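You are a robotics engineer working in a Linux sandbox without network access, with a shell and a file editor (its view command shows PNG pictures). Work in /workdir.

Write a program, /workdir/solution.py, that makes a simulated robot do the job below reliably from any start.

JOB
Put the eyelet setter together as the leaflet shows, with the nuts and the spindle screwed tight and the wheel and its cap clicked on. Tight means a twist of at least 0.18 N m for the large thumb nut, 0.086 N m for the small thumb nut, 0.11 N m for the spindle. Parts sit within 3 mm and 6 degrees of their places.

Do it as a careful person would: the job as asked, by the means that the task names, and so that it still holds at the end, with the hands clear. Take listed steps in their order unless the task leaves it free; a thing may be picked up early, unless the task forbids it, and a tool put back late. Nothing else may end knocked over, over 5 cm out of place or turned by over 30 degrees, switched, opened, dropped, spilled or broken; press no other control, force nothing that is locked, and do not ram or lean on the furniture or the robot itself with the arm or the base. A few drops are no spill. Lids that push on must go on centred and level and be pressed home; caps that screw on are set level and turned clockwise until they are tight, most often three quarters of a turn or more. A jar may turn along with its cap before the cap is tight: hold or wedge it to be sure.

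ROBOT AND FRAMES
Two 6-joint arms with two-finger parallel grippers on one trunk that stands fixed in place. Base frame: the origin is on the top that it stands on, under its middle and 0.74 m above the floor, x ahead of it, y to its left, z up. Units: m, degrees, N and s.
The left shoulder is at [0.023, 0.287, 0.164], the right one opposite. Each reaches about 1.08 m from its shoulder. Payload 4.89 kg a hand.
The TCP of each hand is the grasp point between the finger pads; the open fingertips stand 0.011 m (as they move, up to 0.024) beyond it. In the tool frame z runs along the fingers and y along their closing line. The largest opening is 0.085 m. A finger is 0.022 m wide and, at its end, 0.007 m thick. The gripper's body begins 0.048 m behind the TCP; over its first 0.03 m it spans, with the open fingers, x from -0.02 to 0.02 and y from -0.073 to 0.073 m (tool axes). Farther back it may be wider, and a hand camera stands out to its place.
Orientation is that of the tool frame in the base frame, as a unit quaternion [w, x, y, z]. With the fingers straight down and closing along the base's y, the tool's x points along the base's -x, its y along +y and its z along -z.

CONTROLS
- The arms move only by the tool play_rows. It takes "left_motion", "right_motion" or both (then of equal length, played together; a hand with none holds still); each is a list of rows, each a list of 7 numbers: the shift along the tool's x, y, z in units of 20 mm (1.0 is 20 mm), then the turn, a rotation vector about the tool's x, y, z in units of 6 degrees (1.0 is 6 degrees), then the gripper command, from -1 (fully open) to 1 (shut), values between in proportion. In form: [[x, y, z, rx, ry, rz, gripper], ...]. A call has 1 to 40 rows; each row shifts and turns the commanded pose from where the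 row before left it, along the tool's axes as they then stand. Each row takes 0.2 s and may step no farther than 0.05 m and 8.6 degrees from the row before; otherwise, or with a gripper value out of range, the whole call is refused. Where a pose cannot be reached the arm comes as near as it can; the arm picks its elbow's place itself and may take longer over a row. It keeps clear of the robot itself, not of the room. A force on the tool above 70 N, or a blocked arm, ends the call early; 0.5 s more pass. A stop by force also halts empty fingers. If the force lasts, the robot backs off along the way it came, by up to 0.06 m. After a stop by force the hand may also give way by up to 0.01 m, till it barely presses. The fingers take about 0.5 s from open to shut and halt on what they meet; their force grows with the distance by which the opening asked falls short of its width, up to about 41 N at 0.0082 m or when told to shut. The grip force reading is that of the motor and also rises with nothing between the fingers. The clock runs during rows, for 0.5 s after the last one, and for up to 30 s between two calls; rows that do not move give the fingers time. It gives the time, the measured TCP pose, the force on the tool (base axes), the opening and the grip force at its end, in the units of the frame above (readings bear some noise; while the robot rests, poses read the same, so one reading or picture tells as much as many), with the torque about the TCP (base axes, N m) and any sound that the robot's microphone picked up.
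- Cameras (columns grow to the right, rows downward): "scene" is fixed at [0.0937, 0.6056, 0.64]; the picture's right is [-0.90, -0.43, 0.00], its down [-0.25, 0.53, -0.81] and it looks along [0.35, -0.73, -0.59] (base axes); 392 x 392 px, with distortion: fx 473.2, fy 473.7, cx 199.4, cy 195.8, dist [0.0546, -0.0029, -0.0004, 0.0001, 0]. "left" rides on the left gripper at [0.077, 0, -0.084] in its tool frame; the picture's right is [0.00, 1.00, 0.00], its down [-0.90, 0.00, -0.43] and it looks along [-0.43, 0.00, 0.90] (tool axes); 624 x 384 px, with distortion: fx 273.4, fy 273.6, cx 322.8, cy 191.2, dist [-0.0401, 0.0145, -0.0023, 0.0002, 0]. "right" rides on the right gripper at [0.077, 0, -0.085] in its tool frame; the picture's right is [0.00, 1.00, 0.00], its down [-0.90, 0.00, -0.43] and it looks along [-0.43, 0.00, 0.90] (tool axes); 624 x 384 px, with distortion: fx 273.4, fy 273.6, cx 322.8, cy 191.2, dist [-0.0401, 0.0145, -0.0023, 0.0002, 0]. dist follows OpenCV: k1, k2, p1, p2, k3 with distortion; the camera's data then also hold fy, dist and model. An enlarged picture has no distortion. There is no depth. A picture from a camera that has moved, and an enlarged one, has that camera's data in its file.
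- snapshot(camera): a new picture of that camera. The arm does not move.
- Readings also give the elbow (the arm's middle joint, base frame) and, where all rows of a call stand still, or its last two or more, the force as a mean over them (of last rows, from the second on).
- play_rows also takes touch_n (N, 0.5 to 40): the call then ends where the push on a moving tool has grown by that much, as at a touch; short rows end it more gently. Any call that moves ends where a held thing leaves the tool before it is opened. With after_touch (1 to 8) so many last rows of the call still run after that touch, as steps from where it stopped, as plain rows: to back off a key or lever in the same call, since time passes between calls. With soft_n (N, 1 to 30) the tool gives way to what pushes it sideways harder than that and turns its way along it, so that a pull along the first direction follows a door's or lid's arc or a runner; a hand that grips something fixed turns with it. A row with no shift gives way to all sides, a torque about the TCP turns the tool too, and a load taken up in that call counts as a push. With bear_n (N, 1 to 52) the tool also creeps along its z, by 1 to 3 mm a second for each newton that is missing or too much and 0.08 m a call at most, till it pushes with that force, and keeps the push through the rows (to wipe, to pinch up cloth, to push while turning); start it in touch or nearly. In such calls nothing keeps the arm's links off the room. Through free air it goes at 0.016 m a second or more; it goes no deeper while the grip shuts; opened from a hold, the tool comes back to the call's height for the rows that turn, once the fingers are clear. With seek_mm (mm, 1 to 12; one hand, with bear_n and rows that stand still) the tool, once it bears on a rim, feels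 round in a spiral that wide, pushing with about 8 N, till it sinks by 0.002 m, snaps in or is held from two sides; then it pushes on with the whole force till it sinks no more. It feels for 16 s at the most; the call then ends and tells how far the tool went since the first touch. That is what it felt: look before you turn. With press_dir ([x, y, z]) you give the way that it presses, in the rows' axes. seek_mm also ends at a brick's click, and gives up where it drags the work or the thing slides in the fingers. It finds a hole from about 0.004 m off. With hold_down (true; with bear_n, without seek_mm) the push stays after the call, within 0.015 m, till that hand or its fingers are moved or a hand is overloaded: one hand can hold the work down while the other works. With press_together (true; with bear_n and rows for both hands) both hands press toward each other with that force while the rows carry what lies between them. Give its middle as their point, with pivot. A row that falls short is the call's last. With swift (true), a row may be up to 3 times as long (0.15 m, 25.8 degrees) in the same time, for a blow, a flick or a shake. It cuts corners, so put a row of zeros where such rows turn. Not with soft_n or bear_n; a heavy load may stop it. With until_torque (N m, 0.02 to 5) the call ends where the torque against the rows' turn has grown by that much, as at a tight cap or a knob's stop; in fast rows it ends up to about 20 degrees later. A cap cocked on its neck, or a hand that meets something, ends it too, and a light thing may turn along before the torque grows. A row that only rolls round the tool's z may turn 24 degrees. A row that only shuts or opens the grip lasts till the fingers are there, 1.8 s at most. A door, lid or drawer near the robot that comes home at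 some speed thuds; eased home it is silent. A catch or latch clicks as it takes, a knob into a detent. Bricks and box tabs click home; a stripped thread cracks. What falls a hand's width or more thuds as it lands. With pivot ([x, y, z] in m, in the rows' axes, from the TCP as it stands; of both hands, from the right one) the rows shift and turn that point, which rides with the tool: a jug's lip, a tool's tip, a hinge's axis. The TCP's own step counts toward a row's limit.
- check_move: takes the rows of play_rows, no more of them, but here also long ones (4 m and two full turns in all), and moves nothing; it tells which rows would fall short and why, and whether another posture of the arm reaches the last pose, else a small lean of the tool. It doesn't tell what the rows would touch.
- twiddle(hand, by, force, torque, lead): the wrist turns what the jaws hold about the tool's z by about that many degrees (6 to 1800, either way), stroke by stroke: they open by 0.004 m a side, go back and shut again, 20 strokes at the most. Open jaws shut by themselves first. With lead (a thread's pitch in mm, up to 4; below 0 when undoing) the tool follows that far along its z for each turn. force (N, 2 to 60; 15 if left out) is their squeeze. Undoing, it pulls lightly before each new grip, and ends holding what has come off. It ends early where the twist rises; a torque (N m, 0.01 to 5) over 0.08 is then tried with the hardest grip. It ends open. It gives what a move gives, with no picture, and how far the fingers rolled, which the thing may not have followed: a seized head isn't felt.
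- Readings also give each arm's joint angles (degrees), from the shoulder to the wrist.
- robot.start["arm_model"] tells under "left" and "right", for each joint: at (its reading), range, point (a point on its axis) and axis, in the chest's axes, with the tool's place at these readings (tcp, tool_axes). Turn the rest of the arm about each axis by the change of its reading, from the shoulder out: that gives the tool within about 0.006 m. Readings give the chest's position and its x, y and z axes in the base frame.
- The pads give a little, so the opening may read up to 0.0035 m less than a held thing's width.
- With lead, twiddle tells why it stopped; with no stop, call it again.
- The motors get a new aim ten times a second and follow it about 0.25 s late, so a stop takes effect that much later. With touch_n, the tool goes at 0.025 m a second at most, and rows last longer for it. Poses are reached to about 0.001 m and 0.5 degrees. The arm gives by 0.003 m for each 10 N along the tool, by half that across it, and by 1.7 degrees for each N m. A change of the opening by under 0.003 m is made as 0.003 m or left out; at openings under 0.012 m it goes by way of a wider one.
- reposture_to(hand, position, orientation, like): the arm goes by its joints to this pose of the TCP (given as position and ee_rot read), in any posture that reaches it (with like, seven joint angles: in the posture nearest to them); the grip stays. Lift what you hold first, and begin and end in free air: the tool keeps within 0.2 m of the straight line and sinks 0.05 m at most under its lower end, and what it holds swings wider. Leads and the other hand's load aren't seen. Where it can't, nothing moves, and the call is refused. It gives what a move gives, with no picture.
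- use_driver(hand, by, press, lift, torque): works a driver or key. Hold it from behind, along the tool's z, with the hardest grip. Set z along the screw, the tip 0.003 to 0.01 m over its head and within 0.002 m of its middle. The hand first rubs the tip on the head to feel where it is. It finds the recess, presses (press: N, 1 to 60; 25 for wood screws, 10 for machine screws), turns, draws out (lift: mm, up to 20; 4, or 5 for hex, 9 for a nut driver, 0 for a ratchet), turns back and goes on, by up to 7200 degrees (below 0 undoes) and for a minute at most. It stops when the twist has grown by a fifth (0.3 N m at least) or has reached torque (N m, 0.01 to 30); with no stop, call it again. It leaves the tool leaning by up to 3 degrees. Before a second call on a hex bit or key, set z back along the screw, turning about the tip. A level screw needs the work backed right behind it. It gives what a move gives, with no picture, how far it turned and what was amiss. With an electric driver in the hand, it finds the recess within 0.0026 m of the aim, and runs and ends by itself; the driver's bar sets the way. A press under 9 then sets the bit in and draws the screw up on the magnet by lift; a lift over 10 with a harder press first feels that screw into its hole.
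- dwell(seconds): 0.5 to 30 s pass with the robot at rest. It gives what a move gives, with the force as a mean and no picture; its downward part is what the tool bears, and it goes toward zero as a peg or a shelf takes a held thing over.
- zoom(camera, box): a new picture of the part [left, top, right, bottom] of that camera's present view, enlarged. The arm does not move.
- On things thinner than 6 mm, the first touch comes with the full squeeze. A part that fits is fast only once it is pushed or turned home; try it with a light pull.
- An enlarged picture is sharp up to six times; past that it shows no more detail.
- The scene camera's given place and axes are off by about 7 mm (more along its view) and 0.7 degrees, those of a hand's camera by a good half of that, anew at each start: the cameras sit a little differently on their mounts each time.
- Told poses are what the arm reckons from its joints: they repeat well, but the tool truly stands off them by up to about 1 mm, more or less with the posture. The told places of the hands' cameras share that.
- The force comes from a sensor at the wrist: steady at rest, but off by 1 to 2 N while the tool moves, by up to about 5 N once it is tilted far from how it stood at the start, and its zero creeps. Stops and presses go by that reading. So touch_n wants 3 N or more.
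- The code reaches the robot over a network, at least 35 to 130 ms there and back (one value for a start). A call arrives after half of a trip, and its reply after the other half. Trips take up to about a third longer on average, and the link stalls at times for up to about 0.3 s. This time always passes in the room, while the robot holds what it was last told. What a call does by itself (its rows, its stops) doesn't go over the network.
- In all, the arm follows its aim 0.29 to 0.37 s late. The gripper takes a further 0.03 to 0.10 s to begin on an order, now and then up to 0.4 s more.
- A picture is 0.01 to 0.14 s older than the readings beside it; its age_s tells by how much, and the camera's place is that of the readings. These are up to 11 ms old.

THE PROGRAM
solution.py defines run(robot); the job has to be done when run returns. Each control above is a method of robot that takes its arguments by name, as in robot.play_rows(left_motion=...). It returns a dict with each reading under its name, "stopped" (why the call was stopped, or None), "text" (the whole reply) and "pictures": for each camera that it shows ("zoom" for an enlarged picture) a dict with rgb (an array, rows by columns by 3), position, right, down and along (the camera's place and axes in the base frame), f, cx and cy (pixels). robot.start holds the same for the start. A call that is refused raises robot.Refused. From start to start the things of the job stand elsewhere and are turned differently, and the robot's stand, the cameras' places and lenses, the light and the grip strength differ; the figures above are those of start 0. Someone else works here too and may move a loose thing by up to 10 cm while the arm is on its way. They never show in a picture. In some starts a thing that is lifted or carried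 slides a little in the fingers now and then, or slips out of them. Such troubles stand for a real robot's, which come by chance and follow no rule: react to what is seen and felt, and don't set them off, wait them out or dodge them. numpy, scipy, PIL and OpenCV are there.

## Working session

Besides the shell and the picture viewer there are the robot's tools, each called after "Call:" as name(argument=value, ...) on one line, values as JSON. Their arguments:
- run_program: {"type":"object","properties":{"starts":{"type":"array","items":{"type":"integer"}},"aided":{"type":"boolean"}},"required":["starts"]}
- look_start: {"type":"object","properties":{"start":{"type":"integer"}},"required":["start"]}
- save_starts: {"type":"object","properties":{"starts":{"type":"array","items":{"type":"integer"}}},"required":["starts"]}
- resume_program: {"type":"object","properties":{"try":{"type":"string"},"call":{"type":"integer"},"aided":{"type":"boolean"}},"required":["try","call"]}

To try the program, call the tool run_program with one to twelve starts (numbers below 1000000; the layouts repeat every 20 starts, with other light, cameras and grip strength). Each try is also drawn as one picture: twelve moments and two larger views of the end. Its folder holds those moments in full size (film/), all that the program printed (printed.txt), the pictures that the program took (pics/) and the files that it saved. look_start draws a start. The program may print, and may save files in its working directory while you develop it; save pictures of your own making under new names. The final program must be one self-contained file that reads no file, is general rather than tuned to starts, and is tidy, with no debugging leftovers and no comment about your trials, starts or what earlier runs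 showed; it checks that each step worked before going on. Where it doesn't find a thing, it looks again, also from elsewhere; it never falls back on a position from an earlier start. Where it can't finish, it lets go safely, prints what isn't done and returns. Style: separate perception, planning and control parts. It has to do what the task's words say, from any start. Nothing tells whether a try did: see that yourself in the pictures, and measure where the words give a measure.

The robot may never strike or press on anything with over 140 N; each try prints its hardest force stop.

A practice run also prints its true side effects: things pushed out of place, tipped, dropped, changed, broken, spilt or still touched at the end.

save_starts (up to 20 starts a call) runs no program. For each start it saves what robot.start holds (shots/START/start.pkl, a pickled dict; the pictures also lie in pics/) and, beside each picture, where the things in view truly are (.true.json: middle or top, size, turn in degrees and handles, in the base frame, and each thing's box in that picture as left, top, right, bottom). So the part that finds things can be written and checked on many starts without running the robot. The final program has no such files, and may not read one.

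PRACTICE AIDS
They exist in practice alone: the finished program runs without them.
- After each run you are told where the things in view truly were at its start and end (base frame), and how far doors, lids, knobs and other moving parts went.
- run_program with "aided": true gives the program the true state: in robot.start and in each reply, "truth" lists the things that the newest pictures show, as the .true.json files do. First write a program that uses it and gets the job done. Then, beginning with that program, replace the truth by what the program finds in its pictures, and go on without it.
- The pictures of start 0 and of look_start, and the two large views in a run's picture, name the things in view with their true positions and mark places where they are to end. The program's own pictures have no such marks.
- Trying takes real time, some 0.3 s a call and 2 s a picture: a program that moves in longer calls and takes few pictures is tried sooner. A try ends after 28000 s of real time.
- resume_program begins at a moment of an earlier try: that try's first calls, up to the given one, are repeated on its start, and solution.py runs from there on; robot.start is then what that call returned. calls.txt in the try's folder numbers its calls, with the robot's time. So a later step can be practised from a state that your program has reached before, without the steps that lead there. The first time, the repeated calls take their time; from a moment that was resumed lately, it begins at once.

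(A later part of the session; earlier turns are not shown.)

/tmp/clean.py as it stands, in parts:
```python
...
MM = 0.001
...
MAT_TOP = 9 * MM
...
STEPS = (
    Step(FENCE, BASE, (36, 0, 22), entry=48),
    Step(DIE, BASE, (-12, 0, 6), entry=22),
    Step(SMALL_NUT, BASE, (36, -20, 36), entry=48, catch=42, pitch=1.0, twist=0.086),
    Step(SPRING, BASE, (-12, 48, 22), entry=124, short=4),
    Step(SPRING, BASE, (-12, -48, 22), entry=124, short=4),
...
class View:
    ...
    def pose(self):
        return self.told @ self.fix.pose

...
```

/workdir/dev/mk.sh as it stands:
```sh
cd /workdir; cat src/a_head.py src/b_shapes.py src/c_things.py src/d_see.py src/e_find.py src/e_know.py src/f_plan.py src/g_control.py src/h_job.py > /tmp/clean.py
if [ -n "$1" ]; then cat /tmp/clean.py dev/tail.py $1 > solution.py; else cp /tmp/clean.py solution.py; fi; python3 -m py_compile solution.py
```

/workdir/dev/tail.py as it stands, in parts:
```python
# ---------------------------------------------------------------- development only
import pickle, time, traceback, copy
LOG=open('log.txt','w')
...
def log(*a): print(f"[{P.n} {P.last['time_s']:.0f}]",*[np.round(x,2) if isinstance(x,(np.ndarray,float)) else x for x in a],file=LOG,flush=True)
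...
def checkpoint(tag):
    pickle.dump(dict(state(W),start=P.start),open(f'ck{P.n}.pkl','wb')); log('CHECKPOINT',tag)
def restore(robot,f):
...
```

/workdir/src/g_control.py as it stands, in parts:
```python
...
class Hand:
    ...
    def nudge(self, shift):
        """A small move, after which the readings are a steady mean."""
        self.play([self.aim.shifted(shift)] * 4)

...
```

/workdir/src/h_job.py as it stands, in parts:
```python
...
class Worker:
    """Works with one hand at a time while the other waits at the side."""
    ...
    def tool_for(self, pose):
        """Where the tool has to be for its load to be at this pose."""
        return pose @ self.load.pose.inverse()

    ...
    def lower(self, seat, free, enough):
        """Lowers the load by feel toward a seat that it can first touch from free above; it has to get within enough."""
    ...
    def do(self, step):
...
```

View /workdir/runs/029_start0/film.png

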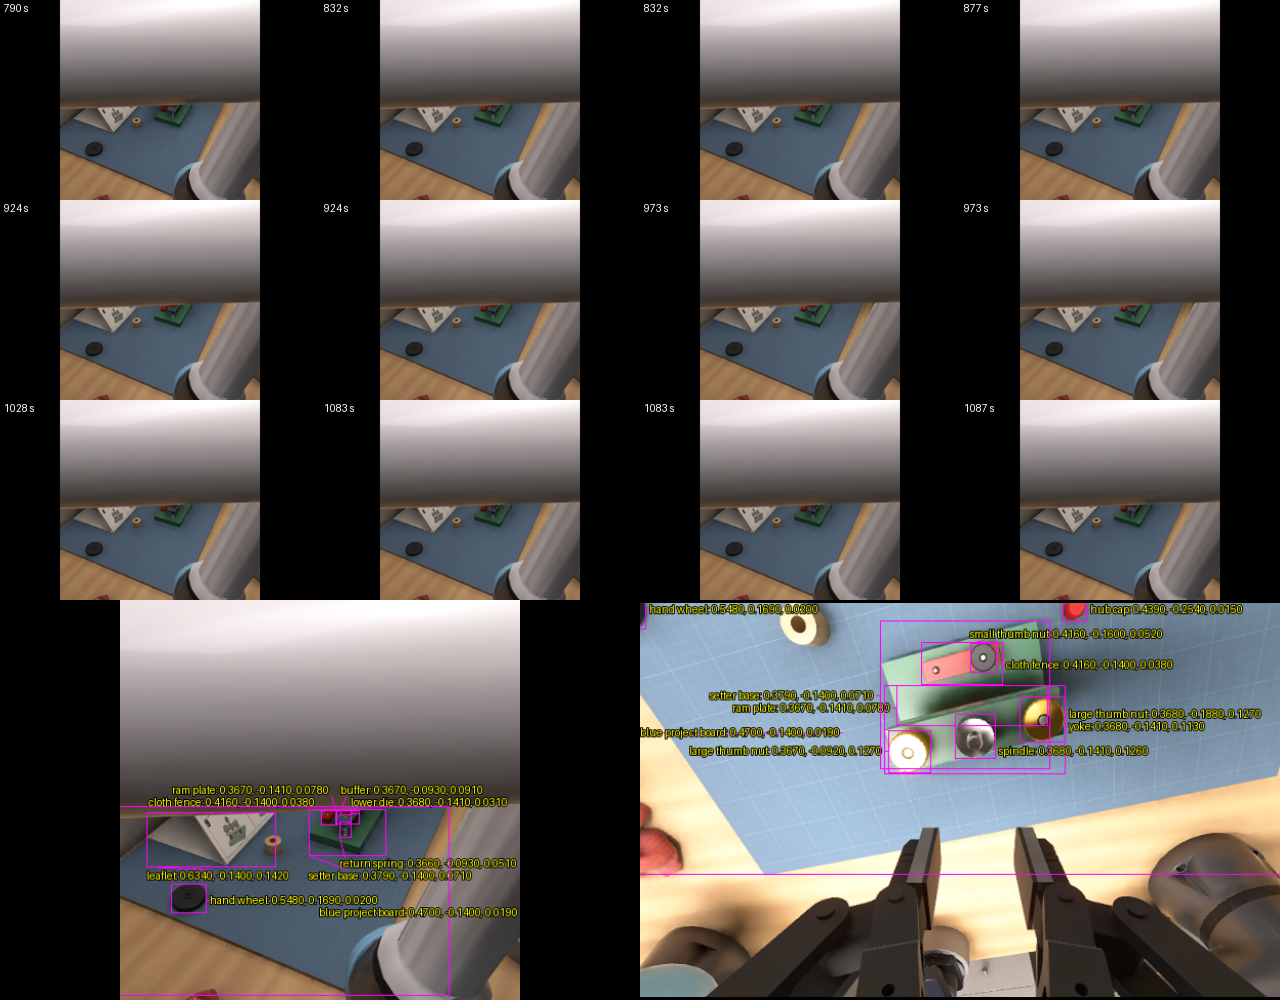

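```bash
cd /workdir; cat > dev/r2.py <<'EE'
def click(self,step,seat):
    hand=self.hand
    tool=self.tool_for(seat)
    log('seat tool z',(tool.p[2]-MAT_TOP)/MM)
    for i in range(40):
        hand.nudge(-Z*1.0*MM)
        t=hand.reply['text']
        if 'sound' in t.lower() or 'click' in t.lower() or 'heard' in t.lower():
            log('TEXT',[l for l in t.split('\n') if not l.startswith(('left_','right_','chest'))]); break
        if hand.force[2]>48: break
    hand.nudge(Z*0)
    hand.nudge(hand.pose.p-hand.aim.p)
Worker.click=lambda s,*a:(checkpoint('click'),click(s,*a))
def run(robot):
    w=restore(robot,'/workdir/runs/029_start0/ck630.pkl')
    try:
        for step in STEPS[13:]: w.do(step)
        checkpoint('end')
    except Exception: log(traceback.format_exc()[-600:]); print('failed')
EE
sed -i 's/^import pickle, time, traceback, copy/import pickle, time, traceback, copy\nnp.set_printoptions(suppress=True)/' dev/tail.py; sh dev/mk.sh dev/r2.py
```

```text
(no output)
```

Call:
resume_program(try="029_start0", call=630)

```text
start 0: the program ran to its end; ended at 1199 s after 68 calls; force stops 0; side effects: none; picture: runs/030_start0/film.png
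truly, at the start (base frame, m): lower die middle [0.48, -0.005, 0.037], turned -90.0 degrees; cloth fence middle [0.27, -0.14, 0.016], turned -87.0 degrees; return spring middle [0.414, 0.175, 0.029], turned -161.0 degrees; buffer middle [0.232, 0.113, 0.015], turned 59.0 degrees; return spring middle [0.427, -0.306, 0.029], turned -54.0 degrees; buffer middle [0.309, -0.247, 0.015], turned -107.0 degrees; ram plate middle [0.36, 0.162, 0.016], turned -87.0 degrees; top punch middle [0.499, -0.428, 0.028], turned -34.0 degrees; yoke middle [0.37, -0.43, 0.016], turned -18.0 degrees; large thumb nut middle [0.154, -0.114, 0.007], turned 50.0 degrees; large thumb nut middle [0.265, -0.275, 0.016], turned 90.0 degrees; small thumb nut middle [0.275, 0.141, 0.016], turned -168.0 degrees; spindle middle [0.491, -0.21, 0.022], turned -122.0 degrees; hand wheel middle [0.548, 0.169, 0.02], turned -26.0 degrees; hub cap middle [0.439, -0.254, 0.015], turned -122.0 degrees; leaflet middle [0.634, -0.14, 0.142], turned -90.0 degrees
truly, at the end (base frame, m): lower die middle [0.368, -0.141, 0.031], turned -74.0 degrees; cloth fence middle [0.416, -0.14, 0.038], turned -89.0 degrees; return spring middle [0.366, -0.093, 0.051], turned -22.0 degrees; buffer middle [0.367, -0.093, 0.091], turned -92.0 degrees; ram plate middle [0.367, -0.141, 0.078], turned -89.0 degrees; yoke middle [0.368, -0.141, 0.113], turned 91.0 degrees; large thumb nut middle [0.367, -0.092, 0.127], turned -174.0 degrees; large thumb nut middle [0.368, -0.188, 0.127], turned -83.0 degrees; small thumb nut middle [0.416, -0.16, 0.052], turned 110.0 degrees; hand wheel middle [0.368, -0.141, 0.151], turned -55.0 degrees; hub cap middle [0.368, -0.141, 0.162], turned 134.0 degrees; setter base middle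 [0.379, -0.14, 0.071], turned -89.0 degrees; blue project board middle [0.47, -0.14, 0.019], turned -90.0 degrees; leaflet middle [0.634, -0.14, 0.142], turned -90.0 degrees
```

```bash
cd /workdir; cut -c1-260 runs/030_start0/log.txt; ls runs/030_start0/*.pkl
```

```text
[630 1087] CHECKPOINT 13 hand wheel
[634 1097]  close hand wheel 0.7 [547.9 169.1   9. ] t0.1 y-0 moved [ 0.3  -0.65 -0.01]
[638 1103]   feel False l [173.8 307.8  22.7] aim[-0.6 -0.2 -0.3] roll-2 F[0.2 0.7 0.1] T[-0.08  0.02 -0.02] gap68.7/0.1
[641 1106]  picked l [173.3 307.8  42.4] aim[-0.1 -0.1 -0. ] roll-2 F[ 0.1  0.8 -1.5] T[-0.1  -0.01 -0.06] gap56.8/40.5 lean 0.11
[643 1110]  setter 0.7 moved [-0.06  1.26] -0.02
[645 1112]  inhand 0.71 was 0.69 prior off [0.39 0.67 0.04]
[648 1119]   feel True l [-11.2  -1.  155.2] aim[-0.1  0.4  0. ] roll5 F[0.5 0.4 0.9] T[-0.07  0.04 -0.02] gap56.8/40.5
[648 1119] CHECKPOINT click
[648 1119] seat tool z 153.66
[649 1121]   nudge l [-11.2  -1.  155.1] aim[-0.1  0.4 -0.9] roll5 F[0.3 0.9 2.7] T[-0.09  0.06 -0.02] gap56.8/40.9
[650 1122]   nudge l [-11.3  -0.8 155.1] aim[ 0.   0.2 -1.9] roll5 F[0.  1.1 4.6] T[-0.07  0.04 -0.02] gap56.8/41.1
[651 1124]   nudge l [-11.   -1.1 155.1] aim[-0.3  0.5 -2.9] roll5 F[0.1 1.1 7. ] T[-0.07  0.06 -0.02] gap56.8/40.4
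[652 1126]   nudge l [-11.1  -0.9 155. ] aim[-0.2  0.3 -3.8] roll5 F[0.3 0.4 8.7] T[-0.06  0.07 -0.03] gap56.8/41.0
[653 1127]   nudge l [-10.9  -1.  155. ] aim[-0.4  0.4 -4.8] roll5 F[-0.8  2.1 11.5] T[ 0.    0.11 -0.03] gap56.8/40.9
[654 1129]   nudge l [-11.   -1.  154.9] aim[-0.3  0.4 -5.7] roll5 F[-0.2  0.4 13.1] T[-0.03  0.09 -0.03] gap56.8/41.0
[655 1131]   nudge l [-11.   -1.  154.9] aim[-0.3  0.4 -6.7] roll5 F[-0.7  1.  15.2] T[-0.07  0.07 -0.02] gap56.8/41.1
[656 1132]    ! play_rows None {'heard': 'snap'}
[656 1132]   nudge l [-11.3  -1.1 153.8] aim[ 0.   0.5 -6.6] roll5 F[-1.4  0.9 15.5] T[-0.03  0.15 -0.02] gap56.8/40.8
[656 1132] TEXT ['time_s: 1132.2', "left joints allow a turn about the tool's z of: [180.0, -170.0]", 'heard: snap']
[657 1134]   nudge l [-11.3  -1.1 153.9] aim[ 0.   0.5 -6.7] roll5 F[-1.7  1.  15.5] T[-0.04  0.12 -0.01] gap56.8/41.4
[658 1136]   nudge l [-11.3  -1.2 153.9] aim[0.  0.1 0. ] roll5 F[0.6 0.8 0.3] T[-0.14  0.03 -0.01] gap56.8/40.8
[662 1140]  setter 0.75 moved [0.16 0.05] 0.05
[662 1140]  verify (array([ 0. , -0.1,  0.1]), array([-0., -0.,  0.]), 0.71)
[662 1140] CHECKPOINT 14 hub cap
[666 1151]  close hub cap 0.79 [ 438.4 -254.7    8.9] t0.0 y0 moved [-0.68 -1.19 -0.  ]
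[670 1158]   feel False r [  57.  -115.7   25.1] aim[ 0.4 -0.2  0.3] roll131 F[-0.2  0.5  0.2] T[-0.09 -0.04 -0.01] gap29.5/0.1
[673 1161]  picked r [  56.9 -115.7   44.8] aim[ 0.4 -0.1  0.5] roll131 F[-0.1  0.5 -0.8] T[-0.07 -0.02 -0.06] gap18.8/19.6 lean 0.11
[675 1165]  setter 0.79 moved [-0.52 -0.86] -0.05
[677 1166]  inhand 0.75 was 0.72 prior off [-1.25  0.27 -0.01]
[680 1172]   feel True r [-11.1  -0.2 173.1] aim[-0.  0.  0.] roll8 F[-0.6  0.4  1. ] T[-0.08 -0.01 -0.02] gap18.8/20.2
[680 1172] CHECKPOINT click
[680 1172] seat tool z 172.14
[681 1174]   nudge r [-11.1  -0.2 173.1] aim[-0.  0. -1.] roll8 F[-1.   0.   2.6] T[-0.04 -0.04 -0.03] gap18.8/19.6
[682 1175]   nudge r [-11.1  -0.2 173. ] aim[-0.   0.  -1.9] roll8 F[-1.4 -0.1  5. ] T[-0.08  0.   -0.03] gap18.8/18.8
[683 1177]   nudge r [-11.   -0.2 173. ] aim[-0.1  0.  -2.9] roll8 F[-2.  -0.6  7.6] T[-0.07  0.03 -0.03] gap18.8/19.4
[684 1178]   nudge r [-11.   -0.1 172.9] aim[-0.1 -0.1 -3.8] roll8 F[-2.9 -0.9 10.6] T[-0.09  0.03 -0.03] gap18.8/19.3
[685 1180]   nudge r [-11.   -0.1 172.8] aim[-0.1 -0.1 -4.7] roll8 F[-3.5 -1.1 12.8] T[-0.1   0.04 -0.03] gap18.8/19.0
[686 1182]   nudge r [-11.   -0.  172.5] aim[-0.1 -0.2 -5.4] roll8 F[-3.7 -1.  14.3] T[-0.11  0.   -0.03] gap18.8/19.0
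[687 1183]   nudge r [-10.9  -0.  172. ] aim[-0.2 -0.2 -5.9] roll8 F[-3.3 -1.3 14.4] T[-0.07  0.04 -0.02] gap18.8/19.2
[688 1185]   nudge r [-10.6   0.1 170.6] aim[-0.5 -0.3 -5.5] roll8 F[-2.4 -0.4 14.5] T[-0.11  0.04 -0.04] gap18.8/19.6
[689 1186]   nudge r [-10.8  -0.  170.4] aim[-0.3 -0.2 -6.3] roll8 F[-0.2  0.5 14.9] T[-0.09  0.03 -0.03] gap18.8/19.4
[690 1188]   nudge r [-11.    0.1 169.7] aim[-0.1 -0.3 -6.6] roll8 F[-0.4  0.8 15.9] T[-0.1  -0.04 -0.02] gap18.8/19.3
[691 1190]   nudge r [-11.    0.1 169.6] aim[-0.1 -0.3 -7.5] roll8 F[-0.6  0.4 17.5] T[-0.08 -0.03 -0.02] gap18.8/19.6
[692 1191]    ! play_rows None {'heard': 'snap'}
[692 1191]   nudge r [-10.9  -0.  168.7] aim[-0.2 -0.2 -7.6] roll8 F[-3.6 -1.7 20.4] T[-0.08  0.11 -0.04] gap18.8/20.2
[692 1191] TEXT ['time_s: 1191.3', "right joints allow a turn about the tool's z of: [180.0, -160.0]", 'heard: snap']
[693 1193]   nudge r [-10.9   0.1 168.6] aim[-0.2 -0.3 -7.5] roll8 F[-3.6 -1.4 19.9] T[-0.11  0.14 -0.04] gap18.8/19.9
[694 1195]   nudge r [-10.9   0.1 168.7] aim[ 0.   0.  -0.1] roll8 F[0.4 0.  0.1] T[ 0.01  0.01 -0.03] gap18.8/19.4
[698 1199]  setter 0.8 moved [ 0.24 -0.11] 0.02
[698 1199]  verify (array([-0.3, -0.2,  1.4]), array([-0., -0.,  0.]), 0.76)
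[698 1199] CHECKPOINT end
runs/030_start0/ck630.pkl
runs/030_start0/ck648.pkl
runs/030_start0/ck662.pkl
runs/030_start0/ck680.pkl
runs/030_start0/ck698.pkl
runs/030_start0/v0634.pkl
runs/030_start0/v0640.pkl
runs/030_start0/v0643.pkl
runs/030_start0/v0645.pkl
runs/030_start0/v0662.pkl
runs/030_start0/v0666.pkl
runs/030_start0/v0672.pkl
runs/030_start0/v0675.pkl
runs/030_start0/v0677.pkl
runs/030_start0/v0698.pkl
```

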